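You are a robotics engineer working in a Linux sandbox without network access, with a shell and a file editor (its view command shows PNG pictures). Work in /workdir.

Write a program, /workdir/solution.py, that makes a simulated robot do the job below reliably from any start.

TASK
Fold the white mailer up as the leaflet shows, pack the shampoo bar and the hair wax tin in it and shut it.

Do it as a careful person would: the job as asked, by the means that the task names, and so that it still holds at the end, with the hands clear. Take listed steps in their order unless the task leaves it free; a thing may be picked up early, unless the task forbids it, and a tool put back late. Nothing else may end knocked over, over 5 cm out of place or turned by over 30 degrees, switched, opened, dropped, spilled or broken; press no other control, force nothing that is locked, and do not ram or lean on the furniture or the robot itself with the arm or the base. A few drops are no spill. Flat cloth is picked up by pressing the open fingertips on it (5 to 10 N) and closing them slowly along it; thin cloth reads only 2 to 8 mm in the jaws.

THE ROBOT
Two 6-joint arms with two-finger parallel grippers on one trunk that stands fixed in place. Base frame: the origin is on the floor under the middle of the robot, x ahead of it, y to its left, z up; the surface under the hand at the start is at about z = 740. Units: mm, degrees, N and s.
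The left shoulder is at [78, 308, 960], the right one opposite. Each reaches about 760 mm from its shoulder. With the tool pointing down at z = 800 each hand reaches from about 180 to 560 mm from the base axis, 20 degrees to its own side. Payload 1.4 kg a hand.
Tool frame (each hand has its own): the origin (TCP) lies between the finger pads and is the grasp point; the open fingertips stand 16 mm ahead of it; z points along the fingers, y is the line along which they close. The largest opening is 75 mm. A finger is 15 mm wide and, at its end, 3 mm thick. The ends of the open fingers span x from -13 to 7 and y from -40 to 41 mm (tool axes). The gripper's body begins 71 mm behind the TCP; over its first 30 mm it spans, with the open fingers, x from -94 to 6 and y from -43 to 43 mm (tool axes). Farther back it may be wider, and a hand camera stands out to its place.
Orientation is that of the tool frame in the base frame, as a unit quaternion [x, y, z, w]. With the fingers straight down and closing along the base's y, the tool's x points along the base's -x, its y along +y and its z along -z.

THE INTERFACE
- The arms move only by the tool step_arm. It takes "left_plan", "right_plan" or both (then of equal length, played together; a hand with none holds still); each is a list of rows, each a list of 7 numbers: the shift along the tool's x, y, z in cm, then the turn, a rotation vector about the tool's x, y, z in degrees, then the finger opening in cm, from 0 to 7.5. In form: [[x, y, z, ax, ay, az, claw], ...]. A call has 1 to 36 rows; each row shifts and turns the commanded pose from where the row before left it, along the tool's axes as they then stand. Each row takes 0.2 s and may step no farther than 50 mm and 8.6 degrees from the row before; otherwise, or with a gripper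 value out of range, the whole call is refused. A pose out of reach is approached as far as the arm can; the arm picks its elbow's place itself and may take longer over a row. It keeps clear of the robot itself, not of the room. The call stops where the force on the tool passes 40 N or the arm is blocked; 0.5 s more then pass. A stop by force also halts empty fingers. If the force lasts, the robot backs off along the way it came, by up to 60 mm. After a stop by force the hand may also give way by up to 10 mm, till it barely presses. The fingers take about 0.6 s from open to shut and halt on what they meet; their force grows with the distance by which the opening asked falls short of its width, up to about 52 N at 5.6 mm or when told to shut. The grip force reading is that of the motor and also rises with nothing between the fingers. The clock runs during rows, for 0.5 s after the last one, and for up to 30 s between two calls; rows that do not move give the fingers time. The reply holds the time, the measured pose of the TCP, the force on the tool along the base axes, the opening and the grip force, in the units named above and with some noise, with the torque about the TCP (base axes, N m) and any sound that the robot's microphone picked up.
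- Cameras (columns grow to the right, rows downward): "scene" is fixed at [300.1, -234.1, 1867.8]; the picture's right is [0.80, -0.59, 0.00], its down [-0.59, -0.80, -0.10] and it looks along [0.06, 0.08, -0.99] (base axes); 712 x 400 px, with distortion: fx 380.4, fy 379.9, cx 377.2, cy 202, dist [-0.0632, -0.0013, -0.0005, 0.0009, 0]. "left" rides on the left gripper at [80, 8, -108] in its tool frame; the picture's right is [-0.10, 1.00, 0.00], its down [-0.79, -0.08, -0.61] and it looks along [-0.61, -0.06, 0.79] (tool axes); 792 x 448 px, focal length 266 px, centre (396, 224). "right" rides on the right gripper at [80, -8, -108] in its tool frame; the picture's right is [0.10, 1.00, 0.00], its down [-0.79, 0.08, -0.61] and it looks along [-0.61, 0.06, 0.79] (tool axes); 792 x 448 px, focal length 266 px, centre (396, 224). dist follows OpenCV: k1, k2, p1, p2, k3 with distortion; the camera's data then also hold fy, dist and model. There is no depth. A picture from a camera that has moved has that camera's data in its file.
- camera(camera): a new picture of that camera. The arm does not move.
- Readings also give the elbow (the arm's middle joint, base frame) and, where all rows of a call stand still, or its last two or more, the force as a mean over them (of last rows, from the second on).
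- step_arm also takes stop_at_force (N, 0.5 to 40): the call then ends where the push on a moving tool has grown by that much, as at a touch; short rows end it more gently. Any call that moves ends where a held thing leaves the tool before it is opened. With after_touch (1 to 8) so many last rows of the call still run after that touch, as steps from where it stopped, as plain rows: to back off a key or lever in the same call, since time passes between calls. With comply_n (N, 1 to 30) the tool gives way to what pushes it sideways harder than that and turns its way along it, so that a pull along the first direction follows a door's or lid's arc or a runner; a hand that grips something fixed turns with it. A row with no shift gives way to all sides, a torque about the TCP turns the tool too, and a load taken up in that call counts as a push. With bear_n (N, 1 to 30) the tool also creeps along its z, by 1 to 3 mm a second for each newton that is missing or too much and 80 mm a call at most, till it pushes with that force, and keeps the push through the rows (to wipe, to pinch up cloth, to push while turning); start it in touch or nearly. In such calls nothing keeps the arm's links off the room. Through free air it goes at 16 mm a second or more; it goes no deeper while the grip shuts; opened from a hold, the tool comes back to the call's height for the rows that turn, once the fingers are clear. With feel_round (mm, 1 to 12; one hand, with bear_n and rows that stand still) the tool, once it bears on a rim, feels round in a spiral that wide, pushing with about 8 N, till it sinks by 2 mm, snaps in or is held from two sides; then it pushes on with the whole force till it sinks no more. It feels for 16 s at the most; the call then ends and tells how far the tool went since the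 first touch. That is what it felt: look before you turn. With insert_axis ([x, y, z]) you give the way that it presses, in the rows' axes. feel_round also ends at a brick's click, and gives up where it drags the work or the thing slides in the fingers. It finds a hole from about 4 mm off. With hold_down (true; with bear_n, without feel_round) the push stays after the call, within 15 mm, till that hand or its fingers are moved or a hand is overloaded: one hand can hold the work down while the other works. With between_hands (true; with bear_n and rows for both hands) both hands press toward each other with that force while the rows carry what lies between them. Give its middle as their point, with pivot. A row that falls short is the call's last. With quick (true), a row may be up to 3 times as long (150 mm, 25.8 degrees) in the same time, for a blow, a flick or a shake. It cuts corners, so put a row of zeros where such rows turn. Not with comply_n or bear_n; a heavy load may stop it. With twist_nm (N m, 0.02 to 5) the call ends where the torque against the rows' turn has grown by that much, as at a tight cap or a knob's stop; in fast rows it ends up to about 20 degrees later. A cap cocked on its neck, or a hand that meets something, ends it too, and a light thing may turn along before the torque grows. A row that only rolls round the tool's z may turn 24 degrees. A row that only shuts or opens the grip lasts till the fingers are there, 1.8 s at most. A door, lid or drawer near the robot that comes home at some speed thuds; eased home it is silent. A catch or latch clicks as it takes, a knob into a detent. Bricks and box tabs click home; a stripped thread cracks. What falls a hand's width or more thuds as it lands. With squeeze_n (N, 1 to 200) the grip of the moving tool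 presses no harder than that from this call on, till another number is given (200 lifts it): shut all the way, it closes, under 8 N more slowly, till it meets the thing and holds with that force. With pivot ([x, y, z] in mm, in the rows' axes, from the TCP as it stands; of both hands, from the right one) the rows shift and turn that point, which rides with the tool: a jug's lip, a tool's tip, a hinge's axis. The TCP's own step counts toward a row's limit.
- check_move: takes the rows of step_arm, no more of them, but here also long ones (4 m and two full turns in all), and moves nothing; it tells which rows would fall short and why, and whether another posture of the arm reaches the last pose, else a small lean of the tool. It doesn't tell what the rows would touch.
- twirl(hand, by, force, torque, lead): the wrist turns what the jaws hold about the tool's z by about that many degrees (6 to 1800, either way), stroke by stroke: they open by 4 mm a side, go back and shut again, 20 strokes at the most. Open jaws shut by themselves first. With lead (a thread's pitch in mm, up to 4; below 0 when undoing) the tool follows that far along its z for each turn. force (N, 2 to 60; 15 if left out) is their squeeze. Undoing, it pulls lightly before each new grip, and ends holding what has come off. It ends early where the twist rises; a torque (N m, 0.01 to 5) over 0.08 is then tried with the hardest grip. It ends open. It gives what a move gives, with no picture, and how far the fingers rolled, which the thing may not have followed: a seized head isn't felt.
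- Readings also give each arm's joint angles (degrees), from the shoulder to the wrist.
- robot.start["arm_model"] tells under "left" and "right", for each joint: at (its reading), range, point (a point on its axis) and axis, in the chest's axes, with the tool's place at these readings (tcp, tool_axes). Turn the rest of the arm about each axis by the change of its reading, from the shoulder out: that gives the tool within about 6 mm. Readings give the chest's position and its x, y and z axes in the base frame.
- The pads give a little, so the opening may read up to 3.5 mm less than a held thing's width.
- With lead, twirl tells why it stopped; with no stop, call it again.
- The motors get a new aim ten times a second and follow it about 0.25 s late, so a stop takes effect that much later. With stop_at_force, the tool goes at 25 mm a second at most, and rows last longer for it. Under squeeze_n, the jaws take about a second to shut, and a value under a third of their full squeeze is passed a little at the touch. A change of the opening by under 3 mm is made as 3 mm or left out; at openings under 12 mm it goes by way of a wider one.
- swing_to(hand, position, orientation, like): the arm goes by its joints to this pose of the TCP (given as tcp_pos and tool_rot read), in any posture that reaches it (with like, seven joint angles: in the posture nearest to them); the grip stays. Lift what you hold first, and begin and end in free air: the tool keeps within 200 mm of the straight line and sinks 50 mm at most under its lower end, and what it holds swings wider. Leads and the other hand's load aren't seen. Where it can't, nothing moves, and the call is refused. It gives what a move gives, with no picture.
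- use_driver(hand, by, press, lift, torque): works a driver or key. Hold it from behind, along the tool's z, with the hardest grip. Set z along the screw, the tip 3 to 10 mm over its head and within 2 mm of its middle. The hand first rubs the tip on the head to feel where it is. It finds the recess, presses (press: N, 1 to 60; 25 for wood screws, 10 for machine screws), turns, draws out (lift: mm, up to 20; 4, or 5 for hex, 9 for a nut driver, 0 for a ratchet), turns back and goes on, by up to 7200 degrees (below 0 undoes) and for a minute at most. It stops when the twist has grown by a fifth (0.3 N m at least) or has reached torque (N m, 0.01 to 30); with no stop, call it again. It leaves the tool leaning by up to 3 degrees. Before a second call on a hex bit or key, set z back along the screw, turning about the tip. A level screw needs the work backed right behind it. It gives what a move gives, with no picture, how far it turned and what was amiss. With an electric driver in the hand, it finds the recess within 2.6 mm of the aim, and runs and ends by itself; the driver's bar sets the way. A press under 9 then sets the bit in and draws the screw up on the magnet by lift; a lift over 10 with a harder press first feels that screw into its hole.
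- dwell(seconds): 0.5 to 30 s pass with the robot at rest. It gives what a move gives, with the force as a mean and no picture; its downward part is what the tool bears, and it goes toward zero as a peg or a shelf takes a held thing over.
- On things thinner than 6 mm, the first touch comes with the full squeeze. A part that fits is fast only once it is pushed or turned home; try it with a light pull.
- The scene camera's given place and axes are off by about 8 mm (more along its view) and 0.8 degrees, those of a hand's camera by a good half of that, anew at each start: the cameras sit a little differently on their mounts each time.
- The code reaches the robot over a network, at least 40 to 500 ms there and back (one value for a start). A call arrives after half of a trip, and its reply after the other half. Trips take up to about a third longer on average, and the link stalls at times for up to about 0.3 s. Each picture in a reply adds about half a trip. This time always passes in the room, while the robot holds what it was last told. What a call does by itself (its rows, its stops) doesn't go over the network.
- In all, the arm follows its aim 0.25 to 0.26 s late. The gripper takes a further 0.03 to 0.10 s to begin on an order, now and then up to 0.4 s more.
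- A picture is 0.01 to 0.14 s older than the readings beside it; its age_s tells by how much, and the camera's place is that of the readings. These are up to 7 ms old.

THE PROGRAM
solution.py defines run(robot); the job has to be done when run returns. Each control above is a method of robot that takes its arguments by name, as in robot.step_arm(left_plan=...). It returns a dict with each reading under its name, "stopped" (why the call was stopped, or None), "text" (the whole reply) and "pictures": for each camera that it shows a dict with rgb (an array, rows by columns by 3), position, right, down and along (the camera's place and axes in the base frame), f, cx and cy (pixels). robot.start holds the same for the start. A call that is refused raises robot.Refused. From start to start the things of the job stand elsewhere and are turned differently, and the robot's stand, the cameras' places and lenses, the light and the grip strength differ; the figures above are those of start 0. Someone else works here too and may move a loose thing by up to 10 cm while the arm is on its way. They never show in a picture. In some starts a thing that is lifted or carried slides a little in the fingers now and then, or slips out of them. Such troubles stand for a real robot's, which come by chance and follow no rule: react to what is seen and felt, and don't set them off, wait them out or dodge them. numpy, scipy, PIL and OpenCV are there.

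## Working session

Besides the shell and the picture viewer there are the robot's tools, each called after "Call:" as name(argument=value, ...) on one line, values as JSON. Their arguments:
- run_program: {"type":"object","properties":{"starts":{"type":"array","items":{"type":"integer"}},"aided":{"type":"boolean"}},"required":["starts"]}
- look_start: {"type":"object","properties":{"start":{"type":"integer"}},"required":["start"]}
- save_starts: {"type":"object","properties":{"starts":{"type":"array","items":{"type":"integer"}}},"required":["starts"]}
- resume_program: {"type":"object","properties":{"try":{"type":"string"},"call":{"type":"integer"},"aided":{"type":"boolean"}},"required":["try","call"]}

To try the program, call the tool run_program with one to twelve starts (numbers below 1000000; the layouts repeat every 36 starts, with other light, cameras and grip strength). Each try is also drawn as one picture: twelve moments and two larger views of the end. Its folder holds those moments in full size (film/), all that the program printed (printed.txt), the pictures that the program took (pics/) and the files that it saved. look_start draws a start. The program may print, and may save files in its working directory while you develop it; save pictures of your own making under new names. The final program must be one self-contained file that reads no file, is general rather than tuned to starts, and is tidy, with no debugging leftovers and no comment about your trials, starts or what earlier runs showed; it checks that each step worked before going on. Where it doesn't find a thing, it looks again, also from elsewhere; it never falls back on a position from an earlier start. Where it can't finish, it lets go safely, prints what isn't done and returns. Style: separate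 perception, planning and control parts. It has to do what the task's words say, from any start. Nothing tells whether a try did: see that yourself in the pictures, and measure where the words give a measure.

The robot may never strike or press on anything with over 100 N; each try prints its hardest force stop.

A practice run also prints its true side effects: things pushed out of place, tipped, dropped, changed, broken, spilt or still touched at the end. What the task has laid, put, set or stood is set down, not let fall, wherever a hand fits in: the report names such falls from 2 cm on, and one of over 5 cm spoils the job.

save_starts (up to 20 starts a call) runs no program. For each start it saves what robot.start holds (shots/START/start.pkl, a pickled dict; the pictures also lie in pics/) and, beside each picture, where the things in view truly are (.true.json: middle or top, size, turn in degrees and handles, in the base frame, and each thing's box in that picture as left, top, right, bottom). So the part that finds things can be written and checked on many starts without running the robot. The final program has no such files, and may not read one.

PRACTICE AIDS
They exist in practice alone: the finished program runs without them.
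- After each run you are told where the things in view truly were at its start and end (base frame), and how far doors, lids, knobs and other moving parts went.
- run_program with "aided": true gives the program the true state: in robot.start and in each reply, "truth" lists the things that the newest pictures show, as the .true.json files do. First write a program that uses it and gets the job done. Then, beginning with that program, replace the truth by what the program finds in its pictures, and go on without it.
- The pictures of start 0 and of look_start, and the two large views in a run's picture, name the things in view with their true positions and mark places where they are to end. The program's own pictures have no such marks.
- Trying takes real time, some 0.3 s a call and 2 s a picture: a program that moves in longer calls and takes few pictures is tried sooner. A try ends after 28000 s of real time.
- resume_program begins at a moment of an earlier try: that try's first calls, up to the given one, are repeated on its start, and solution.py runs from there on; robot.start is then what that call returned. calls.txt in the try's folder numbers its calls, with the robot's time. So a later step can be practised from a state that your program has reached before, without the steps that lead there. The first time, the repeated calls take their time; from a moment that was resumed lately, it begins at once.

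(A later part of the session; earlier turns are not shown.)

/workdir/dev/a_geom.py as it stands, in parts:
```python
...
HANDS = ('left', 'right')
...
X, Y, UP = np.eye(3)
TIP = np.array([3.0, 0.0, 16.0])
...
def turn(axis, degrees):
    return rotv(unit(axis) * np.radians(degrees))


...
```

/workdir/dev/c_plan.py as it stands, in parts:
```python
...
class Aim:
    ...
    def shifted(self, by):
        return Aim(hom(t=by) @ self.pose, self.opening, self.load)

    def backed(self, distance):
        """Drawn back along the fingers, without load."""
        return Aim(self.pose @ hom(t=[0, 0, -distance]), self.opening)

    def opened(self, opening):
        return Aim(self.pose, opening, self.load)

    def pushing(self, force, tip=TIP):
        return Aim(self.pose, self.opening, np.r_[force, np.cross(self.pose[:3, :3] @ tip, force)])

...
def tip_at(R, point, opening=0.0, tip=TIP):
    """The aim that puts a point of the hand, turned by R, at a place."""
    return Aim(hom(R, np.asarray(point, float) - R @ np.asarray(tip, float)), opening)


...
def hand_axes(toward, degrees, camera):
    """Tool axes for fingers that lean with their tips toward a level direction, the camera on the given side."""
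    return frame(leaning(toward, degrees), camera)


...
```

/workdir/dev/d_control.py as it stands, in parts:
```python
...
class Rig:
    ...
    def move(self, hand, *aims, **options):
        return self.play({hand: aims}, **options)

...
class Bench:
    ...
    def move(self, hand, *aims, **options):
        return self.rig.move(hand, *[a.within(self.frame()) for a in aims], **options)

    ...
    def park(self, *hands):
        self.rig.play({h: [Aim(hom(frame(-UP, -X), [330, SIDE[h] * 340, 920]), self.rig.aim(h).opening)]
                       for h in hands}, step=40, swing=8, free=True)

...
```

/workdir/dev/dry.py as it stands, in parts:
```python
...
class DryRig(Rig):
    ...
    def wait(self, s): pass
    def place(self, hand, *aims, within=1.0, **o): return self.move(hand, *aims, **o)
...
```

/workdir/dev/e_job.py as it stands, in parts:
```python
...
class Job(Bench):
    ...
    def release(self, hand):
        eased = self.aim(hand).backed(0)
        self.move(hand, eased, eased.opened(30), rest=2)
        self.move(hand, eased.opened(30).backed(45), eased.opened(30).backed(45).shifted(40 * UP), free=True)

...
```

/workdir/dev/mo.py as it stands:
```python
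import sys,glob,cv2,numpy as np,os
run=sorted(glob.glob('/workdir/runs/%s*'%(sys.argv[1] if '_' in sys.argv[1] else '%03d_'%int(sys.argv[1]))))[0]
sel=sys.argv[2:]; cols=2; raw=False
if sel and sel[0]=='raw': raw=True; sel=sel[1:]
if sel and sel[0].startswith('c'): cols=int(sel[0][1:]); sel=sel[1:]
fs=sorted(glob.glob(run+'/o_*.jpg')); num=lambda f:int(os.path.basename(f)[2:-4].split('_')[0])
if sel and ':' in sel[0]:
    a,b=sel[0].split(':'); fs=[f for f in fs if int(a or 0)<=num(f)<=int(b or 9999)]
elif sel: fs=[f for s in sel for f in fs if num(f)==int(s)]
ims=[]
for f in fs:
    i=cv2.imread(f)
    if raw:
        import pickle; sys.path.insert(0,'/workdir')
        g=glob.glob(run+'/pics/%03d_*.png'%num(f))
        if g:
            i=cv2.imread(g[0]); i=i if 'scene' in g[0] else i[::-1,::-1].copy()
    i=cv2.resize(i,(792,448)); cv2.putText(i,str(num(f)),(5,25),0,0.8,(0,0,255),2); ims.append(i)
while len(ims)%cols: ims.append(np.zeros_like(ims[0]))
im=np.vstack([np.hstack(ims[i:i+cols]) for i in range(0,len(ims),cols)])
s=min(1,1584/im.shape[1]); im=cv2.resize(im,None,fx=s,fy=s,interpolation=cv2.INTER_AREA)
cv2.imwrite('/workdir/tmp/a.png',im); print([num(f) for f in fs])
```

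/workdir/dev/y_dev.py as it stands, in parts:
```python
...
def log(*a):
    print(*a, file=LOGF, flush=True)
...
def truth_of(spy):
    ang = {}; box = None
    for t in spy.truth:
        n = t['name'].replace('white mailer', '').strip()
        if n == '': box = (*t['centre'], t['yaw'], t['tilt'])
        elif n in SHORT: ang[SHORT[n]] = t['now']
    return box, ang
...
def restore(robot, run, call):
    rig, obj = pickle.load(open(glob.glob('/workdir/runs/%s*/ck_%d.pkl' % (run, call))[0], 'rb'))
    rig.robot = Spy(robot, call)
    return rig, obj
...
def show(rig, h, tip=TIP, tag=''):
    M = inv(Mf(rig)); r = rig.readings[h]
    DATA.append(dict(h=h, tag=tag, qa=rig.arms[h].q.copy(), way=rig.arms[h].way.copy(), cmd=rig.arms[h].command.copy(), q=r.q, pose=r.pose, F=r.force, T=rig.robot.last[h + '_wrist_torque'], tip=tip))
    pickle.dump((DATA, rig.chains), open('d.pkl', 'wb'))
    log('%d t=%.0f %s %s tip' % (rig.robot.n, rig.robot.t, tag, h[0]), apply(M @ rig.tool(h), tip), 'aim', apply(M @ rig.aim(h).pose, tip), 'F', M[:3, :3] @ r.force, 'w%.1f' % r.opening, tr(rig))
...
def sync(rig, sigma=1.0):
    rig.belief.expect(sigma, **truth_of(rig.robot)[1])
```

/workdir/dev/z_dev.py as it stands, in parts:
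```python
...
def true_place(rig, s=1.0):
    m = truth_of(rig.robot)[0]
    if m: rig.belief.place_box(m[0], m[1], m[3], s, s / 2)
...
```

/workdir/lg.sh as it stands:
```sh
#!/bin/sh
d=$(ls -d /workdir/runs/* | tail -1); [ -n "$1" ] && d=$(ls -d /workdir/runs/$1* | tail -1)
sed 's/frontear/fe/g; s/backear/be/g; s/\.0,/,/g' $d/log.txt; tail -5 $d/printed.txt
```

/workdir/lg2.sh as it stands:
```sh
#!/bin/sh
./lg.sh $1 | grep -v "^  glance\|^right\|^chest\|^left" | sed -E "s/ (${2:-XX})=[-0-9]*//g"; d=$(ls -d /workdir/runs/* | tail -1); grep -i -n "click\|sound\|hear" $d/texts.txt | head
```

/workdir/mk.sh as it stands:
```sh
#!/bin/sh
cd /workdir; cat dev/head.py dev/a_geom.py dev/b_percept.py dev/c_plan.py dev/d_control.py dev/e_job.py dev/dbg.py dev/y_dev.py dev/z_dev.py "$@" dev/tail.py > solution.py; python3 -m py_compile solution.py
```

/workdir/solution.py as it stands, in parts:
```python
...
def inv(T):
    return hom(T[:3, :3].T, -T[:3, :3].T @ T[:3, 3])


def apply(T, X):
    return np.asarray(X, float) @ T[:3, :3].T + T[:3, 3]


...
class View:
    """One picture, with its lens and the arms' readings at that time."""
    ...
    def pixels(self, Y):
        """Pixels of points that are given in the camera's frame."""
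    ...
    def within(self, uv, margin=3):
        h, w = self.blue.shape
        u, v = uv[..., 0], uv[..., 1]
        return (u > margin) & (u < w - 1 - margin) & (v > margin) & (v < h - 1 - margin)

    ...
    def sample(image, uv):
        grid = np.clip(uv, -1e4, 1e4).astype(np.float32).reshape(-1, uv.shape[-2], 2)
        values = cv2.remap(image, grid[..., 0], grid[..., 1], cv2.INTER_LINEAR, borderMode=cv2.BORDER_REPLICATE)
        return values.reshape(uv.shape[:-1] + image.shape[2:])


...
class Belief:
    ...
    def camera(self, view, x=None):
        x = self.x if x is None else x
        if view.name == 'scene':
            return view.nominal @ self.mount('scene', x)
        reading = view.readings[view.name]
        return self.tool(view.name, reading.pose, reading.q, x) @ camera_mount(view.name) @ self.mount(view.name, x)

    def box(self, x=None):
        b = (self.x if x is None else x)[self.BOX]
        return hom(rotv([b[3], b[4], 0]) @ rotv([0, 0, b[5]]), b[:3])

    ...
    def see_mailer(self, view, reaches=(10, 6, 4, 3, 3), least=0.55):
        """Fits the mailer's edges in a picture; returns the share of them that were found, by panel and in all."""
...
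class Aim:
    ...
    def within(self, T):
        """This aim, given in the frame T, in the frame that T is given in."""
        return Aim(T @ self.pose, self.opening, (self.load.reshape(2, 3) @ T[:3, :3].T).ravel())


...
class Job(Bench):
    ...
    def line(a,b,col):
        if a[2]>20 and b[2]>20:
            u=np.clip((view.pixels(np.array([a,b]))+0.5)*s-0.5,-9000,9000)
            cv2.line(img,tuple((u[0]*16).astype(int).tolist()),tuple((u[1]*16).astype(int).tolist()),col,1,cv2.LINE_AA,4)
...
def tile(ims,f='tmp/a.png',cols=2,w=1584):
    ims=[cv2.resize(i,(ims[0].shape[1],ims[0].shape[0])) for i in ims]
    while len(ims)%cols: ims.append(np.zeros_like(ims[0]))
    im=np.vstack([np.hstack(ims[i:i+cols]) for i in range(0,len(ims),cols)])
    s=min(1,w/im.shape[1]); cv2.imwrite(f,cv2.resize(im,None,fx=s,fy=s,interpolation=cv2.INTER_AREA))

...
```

```bash
cd /workdir; ./lg2.sh "" "wingR|outerR|lid|beR|feR" | cut -c1-260
```

```text
247 t=465 lean 3 o[-82.3  -0.7  32.6] l tip [-62.9  -0.7  33.9] aim [-65.3  -0.   31. ] F [-4.6 -2.6  2.2] w19.4 T[418, -3, 742, -91, 0] topL=96 innerL=64 outerL=90 feL=93 front=86 back=86
248 t=467 lean -3 o[-82.6  -0.1  35.2] l tip [-62.8   0.   34.5] aim [-65.1  -0.   29. ] F [-6.8 -3.7  3.3] w19.8 T[418, -3, 742, -91, 0] topL=94 innerL=66 outerL=91 feL=94 front=86 back=86
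249 t=469 lean 2 o[-82.3   0.3  34. ] l tip [-65.6   0.4  34.7] aim [-66.5  -0.   30.6] F [-1.1  0.8  0.6] w16.7 T[419, -3, 741, -91, 0] topL=86 innerL=78 outerL=90 feL=91 back=86 front=85
250 t=470 lean 7 o[-82.8   0.3  33.9] l tip [-68.8   0.4  35.6] aim [-69.4  -0.   31.9] F [-0.7  1.4 -0.1] w14.1 T[419, -3, 741, -91, 0] topL=79 innerL=91 outerL=89 feL=89 back=86 front=85
251 t=472 lean 2 o[-82.3   0.3  33.9] l tip [-68.3   0.4  34.6] aim [-70.6  -0.   30.5] F [-5.4 -3.   1.5] w14.1 T[419, -3, 742, -91, 0] topL=77 innerL=92 outerL=90 feL=89 back=86 front=85
252 t=473 lean -3 o[-82.1   0.7  34.8] l tip [-67.7   0.8  34.5] aim [-70.5  -0.   29.3] F [-6.5 -3.1  2.8] w14.4 T[419, -3, 742, -91, 0] topL=74 innerL=95 outerL=91 feL=94 back=86 front=85
253 t=475 lean 2 o[-81.9   0.7  34.2] l tip [-72.4   0.7  34.5] aim [-72.8   0.   30.4] F [-1.  -1.2  0.3] w9.5 T[419, -3, 741, -91, 0] topL=69 innerL=111 outerL=90 feL=90 back=86 front=85
254 t=476 lean 6 o[-82.7   1.1  33.9] l tip [-72.4   0.9  34.8] aim [-74.9  -0.   31. ] F [1.6 2.2 0.9] w10.3 T[419, -3, 741, -91, 0] topL=66 innerL=112 outerL=90 feL=90 back=86 front=85
255 t=478 lean -3 o[-82.5   0.8  34.4] l tip [-73.4   0.8  34.1] aim [-75.   -0.   29.5] F [-5.4 -3.9  2.7] w9.1 T[419, -3, 742, -91, 0] topL=74 innerL=106 outerL=90 feL=90 back=86 front=85
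256 t=480 lean 4 o[-82.1   1.   34.1] l tip [-72.2   0.9  34.7] aim [-75.2  -0.   30.7] F [0.4 3.1 0.2] w9.9 T[419, -3, 741, -91, 0] topL=68 innerL=111 outerL=90 feL=90 back=86 front=85
257 t=482 lean -3 o[-82.4   0.9  34.4] l tip [-73.3   0.9  34. ] aim [-75.2  -0.   29.5] F [-7.4 -3.3  3.1] w9.1 T[419, -3, 742, -91, 0] topL=74 innerL=106 outerL=90 feL=90 back=86 front=85
258 t=483 lean 3 o[-82.2   1.3  34.3] l tip [-72.7   1.2  34.8] aim [-75.4  -0.   30.5] F [1.9 4.3 0.1] w9.5 T[419, -3, 741, -91, 0] topL=69 innerL=111 outerL=90 feL=90 back=86 front=85
259 t=484 lean 0 o[-81.9   1.1  34.1] l tip [-72.8   1.   34.1] aim [-75.4  -0.   30. ] F [-4.  -1.2  2.5] w9.1 T[419, -3, 741, -91, 0] topL=72 innerL=108 outerL=90 feL=90 back=86 front=85
checkpoint 259
260 t=486 open 12 o[-82.5   1.2  34.2] l tip [-70.3   1.1  34.3] aim [-74.1  -0.   30. ] F [-2.5 -0.8  1.6] w12.2 T[419, -3, 741, -91, 0] topL=70 innerL=109 outerL=90 feL=90 back=86 front=85
261 t=488 open 15 o[-81.9   1.   34.3] l tip [-67.8   1.   34.4] aim [-71.6  -0.   30. ] F [-3.4 -1.9  0.9] w14.1 T[419, -3, 742, -91, 0] topL=73 innerL=98 outerL=90 feL=90 back=86 front=85
262 t=489 open 18 o[-82.1   1.3  34. ] l tip [-63.9   1.3  34.1] aim [-68.6  -0.   30. ] F [-3.6 -3.4  1.2] w18.2 T[419, -4, 741, -92, 0] topL=71 innerL=93 outerL=90 feL=90 front=85 back=86
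```

```bash
cd /workdir; cat tmp/wr.py; ls runs/022*/v_*.pkl runs/034*/v_*.pkl runs/055_start0/v_*.pkl runs/055_start10/v_*.pkl| tr '\n' ' '; ls runs/022*/pics | head
```

```text
import sys,pickle,glob; sys.path.insert(0,'/workdir')
from solution import *
def load(run,n):
    d,B,t=pickle.load(open(glob.glob('/workdir/runs/%s*/v_%03d.pkl'%(run,n))[0],'rb'))
    v=View.__new__(View); v.__dict__.update(d); v.rgb=v.rgb.astype('float32'); v.blue=np.ascontiguousarray(v.rgb[...,2]); return v,B,t
if __name__=='__main__' or True:
  ims=[]
  for run,n in [('032',131),('030',97),('030',98),('032',138)]:
    v,B,t=load(run,n); s=2
    img=draw(B,v,s,flip=False); Tc=inv(B.camera(v))
    for h,r in v.readings.items():
        if h==v.name: continue
        T,P,A=B.chains[h].links(r.q); D=B.tool(h,r.pose,r.q)@inv(T)
        for i in range(2,6):
            p=apply(Tc@D,[P[i]-50*A[i],P[i],P[i]+50*A[i]]); 
            if (p[:,2]<20).any(): continue
            u=(v.pixels(p)*s).astype(int); cv2.line(img,tuple(u[0].tolist()),tuple(u[2].tolist()),(0,255,0),1); cv2.circle(img,tuple(u[1].tolist()),3,(0,255,0),-1); cv2.putText(img,str(i+1),tuple(u[2].tolist()),0,0.7,(0,255,0),2)
        if n==131: print(h,apply(inv(T),P),A@T[:3,:3],np.degrees(r.q))
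    ims.append(cv2.convertScaleAbs(img,alpha=1.3))
  tile(ims)
runs/022_start26/v_003.pkl runs/022_start26/v_005.pkl runs/022_start26/v_007.pkl runs/022_start26/v_009.pkl runs/022_start26/v_011.pkl runs/022_start26/v_014.pkl runs/022_start26/v_016.pkl runs/022_start26/v_018.pkl runs/022_start26/v_020.pkl runs/022_start26/v_022.pkl runs/022_start26/v_024.pkl runs/034_start26/v_031.pkl runs/034_start26/v_039.pkl runs/034_start26/v_043.pkl runs/034_start26/v_044.pkl runs/034_start26/v_045.pkl runs/034_start26/v_056.pkl runs/034_start26/v_057.pkl runs/034_start26/v_058.pkl runs/034_start26/v_061.pkl runs/034_start26/v_062.pkl runs/034_start26/v_063.pkl runs/034_start26/v_072.pkl runs/034_start26/v_073.pkl runs/034_start26/v_074.pkl runs/034_start26/v_078.pkl runs/034_start26/v_079.pkl runs/034_start26/v_080.pkl runs/055_start0/v_003.pkl runs/055_start0/v_005.pkl runs/055_start0/v_007.pkl runs/055_start0/v_009.pkl runs/055_start0/v_011.pkl runs/055_start0/v_014.pkl runs/055_start0/v_016.pkl runs/055_start0/v_018.pkl runs/055_start0/v_020.pkl runs/055_start0/v_022.pkl runs/055_start0/v_024.pkl runs/055_start0/v_026.pkl runs/055_start0/v_033.pkl runs/055_start0/v_042.pkl runs/055_start0/v_046.pkl runs/055_start0/v_056.pkl runs/055_start0/v_060.pkl runs/055_start10/v_003.pkl runs/055_start10/v_005.pkl runs/055_start10/v_007.pkl runs/055_start10/v_009.pkl runs/055_start10/v_011.pkl runs/055_start10/v_014.pkl runs/055_start10/v_016.pkl runs/055_start10/v_018.pkl runs/055_start10/v_020.pkl runs/055_start10/v_022.pkl runs/055_start10/v_024.pkl runs/055_start10/v_026.pkl runs/055_start10/v_034.pkl runs/055_start10/v_042.pkl runs/055_start10/v_046.pkl runs/055_start10/v_056.pkl runs/055_start10/v_060.pkl 000_left.json
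000_left.png
000_right.json
000_right.png
000_scene.json
000_scene.png
003_left.json
003_left.png
006_left.json
006_left.png
```

```bash
cd /workdir; cat > tmp/ld.py <<'E'
import sys,pickle,glob; sys.path.insert(0,'/workdir')
from solution import *
def load(run,n):
    d,B,t=pickle.load(open(glob.glob('/workdir/runs/%s*/v_%03d.pkl'%(run,n))[0],'rb'))
    v=View.__new__(View); v.__dict__.update(d); v.rgb=v.rgb.astype('float32'); v.blue=np.ascontiguousarray(v.rgb[...,2]); return v,B,t
E
cat > tmp/sl.py <<'E'
exec(open('/workdir/tmp/ld.py').read())
ims=[]
for run,n in [('022',7),('022',9),('022',11),('022',18),('022',20),('022',22),('055_start10',9),('055_start10',11),('055_start10',20),('055_start10',22)]:
    v,B,t=load(run,n); B.see_mailer(v,reaches=(20,15,10,6,4,3,3))
    for s in (1,-1):
        gx,gy=np.meshgrid(s*np.arange(62,92,0.1),np.arange(-22,22,0.1))
        P=np.stack([gx,gy,np.full_like(gx,1.5)],-1); Yc=apply(inv(B.camera(v))@B.box(),P); uv=v.pixels(Yc)
        if v.within(uv).all() and np.linalg.norm(Yc,axis=-1).mean()<200:
            im=np.clip(v.sample(v.rgb,uv)[...,::-1]*1.1,0,255).astype('uint8').copy()
            for x in (74.9,77.9,83.2): cv2.line(im,(int((x-62)*10),0),(int((x-62)*10),60),(0,0,255),1)
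            eye=apply(inv(B.box()),B.camera(v)[:3,3])
            cv2.putText(im,'%s %d %d e%d,%d,%d'%(run[:3],n,s,*(eye*[s,1,1])),(2,430),0,0.5,(0,0,255),1); ims.append(im)
tile(ims[:10],cols=5)
E
python3 tmp/sl.py
```

```text
(no output)
```

View /workdir/tmp/a.png

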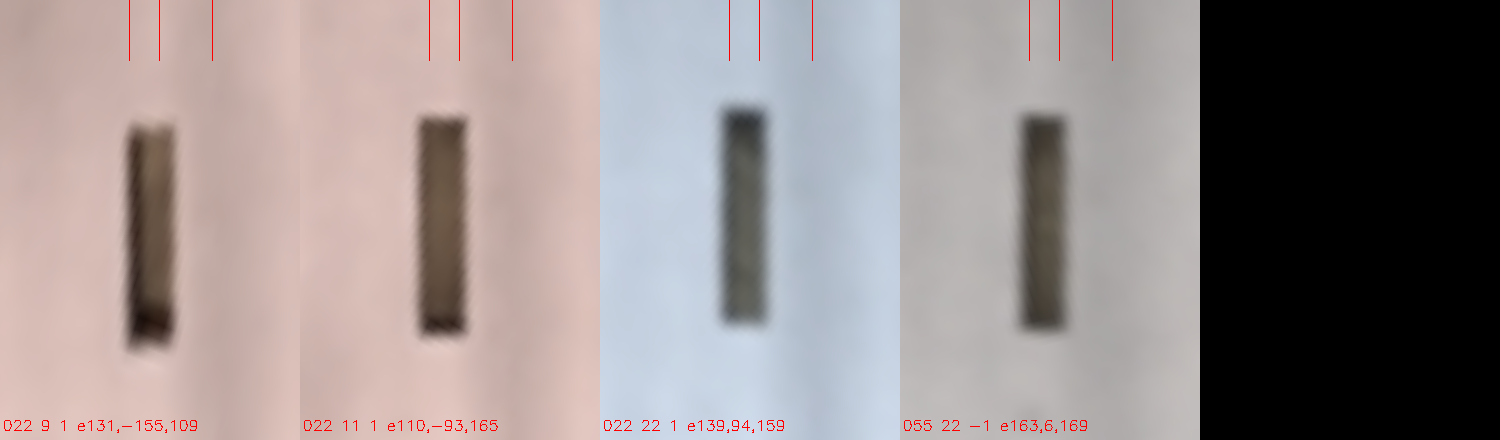

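```bash
cd /workdir; cat > dev/e7.py <<'E'
def run(robot):
    rig, _ = restore(robot, '061', 259)
    job = self = Job(rig); sync(rig); true_place(rig); hand = 'left'; out = -X
    def at(lean, z=30, fwd=34):
        R = turn(Y, out[0] * lean) @ hand_axes(Y, fwd, -Y)
        return tip_at(R, 80 * out + z * UP, 0)
    def see(tag):
        show(self.rig, hand, TIP, tag); log('      ', {k: v for k, v in truth_of(rig.robot)[1].items() if k in ('outerL', 'topL', 'innerL')})
    self.move(hand, at(0), squeeze_n=7, rest=3); see('7N')
    for f in (5, 10, 14, 18, 22):
        self.move(hand, at(0).pushing(-f * UP), rest=1); see('down %d' % f)
    self.checkpoint()
    for lean in (-3, 3, -3, 0):
        self.move(hand, at(lean).pushing(-22 * UP), rest=1); see('lean %d' % lean)
    self.move(hand, at(0, 20).pushing(-22 * UP), squeeze_n=3, rest=3); see('3N')
    self.glance('left', 'right')
E
./mk.sh dev/e7.py
```

```text
(no output)
```

Call:
resume_program(try="061_start26", call=259, aided=true)

```text
start 26: the program ran to its end; ended at 500 s after 13 calls; force stops 0; side effects: order box is still touched; order box right back ear is still touched; order box right side is still touched; order box left side is still touched; order box left inner is still touched; picture: runs/062_start26/film.png
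truly, at the start (base frame, mm): white mailer middle [343.0, -45.0, 741.0], turned -167.0 degrees; shampoo bar middle [443.0, 338.0, 750.0], turned 104.0 degrees; white mailer inside top [344.0, -49.0, 743.0], turned -167.0 degrees; hair wax tin middle [366.0, -389.0, 749.0], turned 51.0 degrees; white mailer front wall middle [325.0, 35.0, 741.0], turned to 0.0 degrees (shut 90.0, open 0.0); white mailer left front ear middle [425.0, 56.0, 741.0], turned to -0.0 degrees (shut 90.0, open 0.0); white mailer right front ear middle [225.0, 12.0, 741.0], turned to -0.0 degrees (shut 90.0, open 0.0); white mailer lid middle [378.0, -203.0, 741.0], turned to -0.0 degrees (shut 90.0, open 0.0); white mailer right lid wing middle [286.0, -224.0, 741.0], turned to 0.0 degrees (shut 90.0, open 0.0); white mailer tuck flap middle [395.0, -278.0, 741.0], turned to -0.0 degrees (shut 90.0, open 0.0); white mailer back wall middle [361.0, -125.0, 741.0], turned to -0.0 degrees (shut 90.0, open 0.0); white mailer right back ear middle [260.0, -146.0, 741.0], turned to 0.0 degrees (shut 90.0, open 0.0); white mailer left outer wall middle [454.0, -20.0, 741.0], turned to -0.0 degrees (shut 90.0, open 0.0); white mailer right outer wall middle [232.0, -69.0, 741.0], turned to -0.0 degrees (shut 90.0, open 0.0); white mailer left lid wing middle [470.0, -183.0, 741.0], turned to 0.0 degrees (shut 90.0, open 0.0); white mailer left wall top middle [487.0, -13.0, 741.0], turned to -0.0 degrees (shut 90.0, open 0.0)
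truly, at the end (base frame, mm): white mailer middle [419.0, -3.0, 741.0], turned -91.0 degrees; shampoo bar middle [442.0, 335.0, 750.0], turned 104.0 degrees; white mailer inside top [423.0, -3.0, 743.0], turned -91.0 degrees; hair wax tin middle [366.0, -389.0, 749.0], turned 51.0 degrees; white mailer left outer wall middle [421.0, 80.0, 772.0], turned to 89.6 degrees (shut 90.0, open 0.0); white mailer left front ear middle [391.0, 77.0, 771.0], turned to 89.4 degrees (shut 90.0, open 0.0); white mailer right back ear middle [448.0, -84.0, 772.0], turned to 90.2 degrees (shut 90.0, open 0.0); white mailer right outer wall middle [416.0, -117.0, 742.0], turned to 0.7 degrees (shut 90.0, open 0.0); white mailer right front ear middle [388.0, -82.0, 771.0], turned to 90.4 degrees (shut 90.0, open 0.0); white mailer left wall top middle [421.0, 77.0, 803.0], turned to 84.4 degrees (shut 90.0, open 0.0); white mailer right wall top middle [416.0, -151.0, 742.0], turned to 0.0 degrees (shut 90.0, open 0.0); white mailer front wall middle [367.0, -2.0, 772.0], turned to 88.6 degrees (shut 90.0, open 0.0); white mailer back wall middle [473.0, -5.0, 772.0], turned to 85.7 degrees (shut 90.0, open 0.0); white mailer right inner wall middle [415.0, -184.0, 743.0], turned to -0.0 degrees (shut 90.0, open 0.0); white mailer right lid wing middle [483.0, -99.0, 851.0], turned to 0.7 degrees (shut 90.0, open 0.0); white mailer left lid wing middle [487.0, 89.0, 851.0], turned to -0.0 degrees (shut 90.0, open 0.0)
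truly, parts that move: white mailer front wall turns from 90 (shut) to 0 (open) degrees: 0 at the start, 0 to 88.6 on the way, 88.6 at the end; white mailer left front ear turns from 90 (shut) to 0 (open) degrees: -0 at the start, -0 to 93.8 on the way, 89.4 at the end; white mailer right front ear turns from 90 (shut) to 0 (open) degrees: -0 at the start, -0 to 90.4 on the way, 90.4 at the end; white mailer lid turns from 90 (shut) to 0 (open) degrees: -0 at the start, -0 to -0 on the way, -0 at the end; white mailer right lid wing turns from 90 (shut) to 0 (open) degrees: 0 at the start, 0 to 0.7 on the way, 0.7 at the end; white mailer tuck flap turns from 90 (shut) to 0 (open) degrees: -0 at the start, -0 to -0 on the way, -0 at the end; white mailer back wall turns from 90 (shut) to 0 (open) degrees: -0 at the start, -0 to 85.7 on the way, 85.7 at the end; white mailer right back ear turns from 90 (shut) to 0 (open) degrees: 0 at the start, 0 to 90.3 on the way, 90.2 at the end
```

```bash
cd /workdir; ./lg2.sh "" "wingR|outerR|lid|beR|feR" | cut -c1-260
```

```text
260 t=486 7N l tip [-80.6   0.7  33.9] aim [-80.   0.  30.] F [-3.1 -5.5  3.8] w9.1 T[419, -3, 741, -92, 0] topL=72 innerL=108 outerL=90 feL=90 back=86 front=85
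       {'topL': 72.5, 'innerL': 107.6, 'outerL': 90.0}
261 t=488 down 5 l tip [-81.5   0.3  33.2] aim [-80.   0.  30.] F [-0.4 -1.6  7.3] w9.1 T[419, -3, 741, -92, 0] topL=75 innerL=105 outerL=90 feL=90 back=86 front=85
       {'topL': 75.4, 'innerL': 104.8, 'outerL': 89.9}
262 t=490 down 10 l tip [-81.6  -0.5  31.6] aim [-80.   0.  30.] F [-0.4 -0.6 11.1] w9.5 T[419, -3, 741, -92, 0] topL=80 innerL=100 outerL=90 feL=90 back=86 front=88
       {'topL': 79.9, 'innerL': 100.4, 'outerL': 89.9}
263 t=491 down 14 l tip [-82.4  -1.4  27.3] aim [-80.   0.  30.] F [-0.2 -0.  11.8] w9.5 T[419, -3, 741, -92, 0] innerL=100 outerL=90 topL=80 feL=90 back=86 front=88
       {'innerL': 100.3, 'outerL': 89.9, 'topL': 80.1}
264 t=492 down 18 l tip [-83.3  -3.5  20.1] aim [-80.   0.  30.] F [ 0.5  1.  11.3] w9.5 T[419, -3, 741, -92, 0] innerL=99 outerL=90 feL=90 topL=81 front=88 back=86
       {'innerL': 99, 'outerL': 89.8, 'topL': 81.4}
265 t=494 down 22 l tip [-84.6  -7.1  10.8] aim [-80.   0.  30.] F [ 1.8  3.2 10.9] w9.5 T[419, -3, 741, -91, 0] outerL=90 innerL=98 feL=89 topL=83 front=89 back=86
       {'outerL': 89.6, 'innerL': 97.6, 'topL': 82.8}
checkpoint 265
266 t=495 lean -3 l tip [-83.4  -8.9   8.5] aim [-80.   0.  30.] F [ 0.8  2.5 10.7] w9.1 T[419, -3, 741, -91, 0] outerL=90 innerL=97 feL=90 topL=83 front=89 back=86
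       {'outerL': 90.3, 'innerL': 97.4, 'topL': 83.0}
267 t=496 lean 3 l tip [-85.7  -9.9   6.6] aim [-80.   0.  30.] F [5.6 6.9 6.3] w9.9 T[419, -3, 741, -91, 0] outerL=90 innerL=97 feL=89 topL=83 front=89 back=86
       {'outerL': 89.6, 'innerL': 97, 'topL': 83.4}
268 t=497 lean -3 l tip [-83.6  -9.6   7. ] aim [-80.   0.  30.] F [-0.4  2.  10.7] w9.5 T[419, -3, 741, -91, 0] outerL=90 innerL=97 feL=90 topL=83 front=89 back=86
       {'outerL': 90.4, 'innerL': 97, 'topL': 83.4}
269 t=498 lean 0 l tip [-84.5  -9.3   6.6] aim [-80.   0.  30.] F [4.9 6.  7. ] w9.1 T[419, -3, 741, -91, 0] outerL=90 innerL=97 feL=89 topL=84 front=89 back=86
       {'outerL': 89.6, 'innerL': 96.6, 'topL': 83.8}
270 t=500 3N l tip [-84.8 -10.6   1.2] aim [-80.   0.  20.] F [ 0.2  1.3 14.4] w9.5 T[419, -3, 741, -91, 0] outerL=90 innerL=96 feL=89 topL=84 front=89 back=86
       {'outerL': 89.6, 'innerL': 96, 'topL': 84.4}
66:heard: click
```

```bash
cd /workdir; sed -n 44,68p runs/062*/texts.txt | cut -c1-200; grep -n "step_arm" runs/062*/texts.txt | head -5
```

```text
chest axes: [[1.0, 0.0, 0.0004], [0.0, 1.0, -0.0001], [-0.0004, 0.0001, 1.0]]
262 step_arm {'left_plan': 5} 
 t: 489.5
left_tcp_pos: [415.9, 83.5, 780.9]
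left_tool_rot: [0.041, 0.963, -0.001, 0.266]
left_force: [-0.6, 0.4, 11.1]
left_wrist_torque: [0.01, -0.06, 0.0]
left_gripper_width: 9.5
left_grasp_force: 7.7
left_joint angles: [35.0, 31.7, 0.0, 115.1, 6.4, 105.9, 26.3]
left_elbow: [190.1, 209.3, 1185.0]
right_tcp_pos: [415.5, -70.5, 763.1]
right_tool_rot: [-0.005, 0.94, 0.009, 0.341]
right_force: [0.2, 1.3, 19.6]
right_wrist_torque: [-0.05, 0.0, -0.01]
right_gripper_width: 2.3
right_grasp_force: 30.5
right_joint angles: [38.7, 33.6, 0.0, 122.4, -9.9, 112.6, 31.1]
right_elbow: [189.8, -196.0, 1180.0]
left joints allow a turn about the tool's z of: [70.0, -90.0]
chest position: [-0.3, 0.1, 959.9]
chest axes: [[1.0, 0.0, 0.0004], [0.0, 1.0, 0.0], [-0.0004, 0.0, 1.0]]
heard: click
263 step_arm {'left_plan': 4} 
 t: 491.0
1:260 step_arm {'left_plan': 5, 'squeeze_n': 7} 
24:261 step_arm {'left_plan': 5} 
45:262 step_arm {'left_plan': 5} 
67:263 step_arm {'left_plan': 4} 
88:264 step_arm {'left_plan': 4} 
```

```bash
cd /workdir; cat > dev/e7.py <<'E'
def run(robot):
    rig, _ = restore(robot, '062', 265)
    job = self = Job(rig); sync(rig); true_place(rig); hand = 'left'; out = -X
    def see(tag):
        show(self.rig, hand, TIP, tag); log('      ', {k: v for k, v in truth_of(rig.robot)[1].items() if k in ('outerL', 'topL', 'innerL', 'front', 'back')})
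    R = hand_axes(Y, 34, -Y)
    a = tip_at(R, 80 * out + 12 * UP - 7 * Y, 0)
    self.move(hand, a, a.opened(25), rest=2); see('open')
    self.move(hand, a.opened(25).backed(70), a.opened(25).backed(70).shifted(30 * UP), free=True); see('off')
    self.glance('left')
    rig.wait(10); self.glance('left'); see('waited')
    a = tip_at(R, 78 * out + 64 * UP, 0)
    self.place(hand, a.shifted(20 * UP), a.shifted(8 * UP)); 
    for f in (4, 10, 20):
        self.move(hand, a.pushing(-f * UP), rest=10); see('press %d' % f)
    self.move(hand, a, a.shifted(30 * UP)); see('off')
    self.release('right'); self.park(*HANDS)
    self.glance('left', 'right', 'scene'); see('end')
    self.checkpoint()
E
./mk.sh dev/e7.py
```

```text
(no output)
```

Call:
resume_program(try="062_start26", call=265, aided=true)

```text
start 26: the program ran to its end; ended at 539 s after 17 calls; force stops 0; side effects: none; picture: runs/063_start26/film.png
truly, at the start (base frame, mm): white mailer middle [343.0, -45.0, 741.0], turned -167.0 degrees; shampoo bar middle [443.0, 338.0, 750.0], turned 104.0 degrees; white mailer inside top [344.0, -49.0, 743.0], turned -167.0 degrees; hair wax tin middle [366.0, -389.0, 749.0], turned 51.0 degrees; white mailer front wall middle [325.0, 35.0, 741.0], turned to 0.0 degrees (shut 90.0, open 0.0); white mailer left front ear middle [425.0, 56.0, 741.0], turned to -0.0 degrees (shut 90.0, open 0.0); white mailer right front ear middle [225.0, 12.0, 741.0], turned to -0.0 degrees (shut 90.0, open 0.0); white mailer lid middle [378.0, -203.0, 741.0], turned to -0.0 degrees (shut 90.0, open 0.0); white mailer right lid wing middle [286.0, -224.0, 741.0], turned to 0.0 degrees (shut 90.0, open 0.0); white mailer tuck flap middle [395.0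, -278.0, 741.0], turned to -0.0 degrees (shut 90.0, open 0.0); white mailer back wall middle [361.0, -125.0, 741.0], turned to -0.0 degrees (shut 90.0, open 0.0); white mailer right back ear middle [260.0, -146.0, 741.0], turned to 0.0 degrees (shut 90.0, open 0.0); white mailer left outer wall middle [454.0, -20.0, 741.0], turned to -0.0 degrees (shut 90.0, open 0.0); white mailer right outer wall middle [232.0, -69.0, 741.0], turned to -0.0 degrees (shut 90.0, open 0.0); white mailer left lid wing middle [470.0, -183.0, 741.0], turned to 0.0 degrees (shut 90.0, open 0.0); white mailer left wall top middle [487.0, -13.0, 741.0], turned to -0.0 degrees (shut 90.0, open 0.0)
truly, at the end (base frame, mm): white mailer middle [419.0, -4.0, 741.0], turned -91.0 degrees; shampoo bar middle [442.0, 335.0, 750.0], turned 104.0 degrees; white mailer inside top [423.0, -4.0, 743.0], turned -91.0 degrees; hair wax tin middle [366.0, -389.0, 749.0], turned 51.0 degrees; white mailer right inner wall middle [415.0, -184.0, 742.0], turned to -0.0 degrees (shut 90.0, open 0.0); white mailer right wall top middle [416.0, -151.0, 742.0], turned to 0.0 degrees (shut 90.0, open 0.0); white mailer right lid wing middle [478.0, -99.0, 852.0], turned to 0.6 degrees (shut 90.0, open 0.0); white mailer right outer wall middle [416.0, -117.0, 742.0], turned to 0.3 degrees (shut 90.0, open 0.0); white mailer left lid wing middle [483.0, 89.0, 852.0], turned to -0.0 degrees (shut 90.0, open 0.0); white mailer left wall top middle [421.0, 77.0, 802.0], turned to 94.0 degrees (shut 90.0, open 0.0); white mailer right front ear middle [388.0, -82.0, 771.0], turned to 90.4 degrees (shut 90.0, open 0.0); white mailer left outer wall middle [422.0, 80.0, 772.0], turned to 89.5 degrees (shut 90.0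, open 0.0); white mailer left inner wall middle [421.0, 73.0, 772.0], turned to 85.3 degrees (shut 90.0, open 0.0); white mailer right back ear middle [447.0, -84.0, 771.0], turned to 90.2 degrees (shut 90.0, open 0.0); white mailer left back ear middle [451.0, 76.0, 771.0], turned to 89.4 degrees (shut 90.0, open 0.0); white mailer front wall middle [367.0, -2.0, 772.0], turned to 88.6 degrees (shut 90.0, open 0.0)
truly, parts that move: white mailer front wall turns from 90 (shut) to 0 (open) degrees: 0 at the start, 0 to 88.6 on the way, 88.6 at the end; white mailer left front ear turns from 90 (shut) to 0 (open) degrees: -0 at the start, -0 to 90 on the way, 89.4 at the end; white mailer right front ear turns from 90 (shut) to 0 (open) degrees: -0 at the start, -0 to 90.4 on the way, 90.4 at the end; white mailer lid turns from 90 (shut) to 0 (open) degrees: -0 at the start, -7.2 to -0 on the way, -7.2 at the end; white mailer right lid wing turns from 90 (shut) to 0 (open) degrees: 0 at the start, 0 to 0.7 on the way, 0.6 at the end; white mailer tuck flap turns from 90 (shut) to 0 (open) degrees: -0 at the start, -0 to 0.1 on the way, 0.1 at the end; white mailer back wall turns from 90 (shut) to 0 (open) degrees: -0 at the start, -0 to 88.1 on the way, 88.1 at the end; white mailer right back ear turns from 90 (shut) to 0 (open) degrees: 0 at the start, 0 to 90.2 on the way, 90.2 at the end
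```

```bash
cd /workdir; ./lg2.sh "" "wingR|outerR|lid|beR|feR" | cut -c1-260; python3 dev/mo.py 063
```

```text
266 t=498 open l tip [-81.9  -7.   10.4] aim [-80.  -7.  12.] F [0.8 0.7 1.2] w25.5 T[419, -3, 741, -91, 0] outerL=90 innerL=97 feL=89 topL=82 front=89 back=86
       {'outerL': 89.6, 'innerL': 97, 'topL': 82.3, 'front': 88.6, 'back': 85.7}
267 t=501 off l tip [-80.  -45.6 100.6] aim [-80.  -46.1 100. ] F [-0.7 -0.6 -1.6] w25.5 T[419, -3, 741, -91, 0] topL=82 feL=89 back=86 innerL=97 outerL=90 front=89
       {'topL': 82.3, 'back': 85.7, 'innerL': 97, 'outerL': 89.6, 'front': 88.6}
270 t=512 waited l tip [-79.4 -45.5 101.1] aim [-80.  -46.1 100. ] F [-0.6  0.6 -0.9] w25.5 T[419, -3, 741, -91, 0] topL=82 feL=89 back=86 innerL=97 outerL=90 front=89
       {'topL': 82.3, 'back': 85.7, 'innerL': 97, 'outerL': 89.6, 'front': 88.6}
273 t=518 press 4 l tip [-79.1  -4.1  65. ] aim [-78.   0.  64.] F [-2.7 -2.7  6.9] w0.0 T[419, -3, 741, -91, 0] topL=85 innerL=95 outerL=90 feL=90 back=86 front=89
       {'topL': 84.7, 'innerL': 94.6, 'outerL': 90.4, 'back': 85.8, 'front': 88.6}
274 t=522 press 10 l tip [-79.4  -4.6  63.6] aim [-78.   0.  64.] F [-0.4 -1.5 12. ] w0.0 T[419, -3, 741, -91, 0] topL=90 innerL=89 outerL=90 feL=90 back=86 front=89
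       {'topL': 90.1, 'innerL': 89.2, 'outerL': 90.4, 'back': 85.8, 'front': 88.6}
275 t=526 press 20 l tip [-81.7  -6.8  61.2] aim [-78.   0.  64.] F [-0.8 -1.8 21.2] w0.0 T[419, -4, 741, -92, 0] topL=94 innerL=85 outerL=90 feL=90 back=86 front=89
       {'topL': 94.1, 'innerL': 85.2, 'outerL': 90.4, 'back': 85.8, 'front': 88.6}
276 t=530 off l tip [-75.7   0.1  95.3] aim [-78.   0.  94.] F [ 1.5  2.8 -2.5] w0.0 T[419, -4, 741, -92, 0] topL=94 innerL=85 outerL=90 feL=89 back=86 front=89
       {'topL': 94, 'innerL': 85.3, 'outerL': 89.5, 'back': 85.8, 'front': 88.6}
282 t=538 end l tip [-342.4  -99.5  162.8] aim [-342.3  -98.   164. ] F [ 2.  -5.1 -1. ] w0.0 T[419, -4, 741, -91, 0] topL=94 outerL=90 innerL=85 beL=89 front=89
       {'topL': 94, 'outerL': 89.5, 'innerL': 85.3, 'front': 88.6}
checkpoint 282
[268, 270, 280, 281, 282]
```

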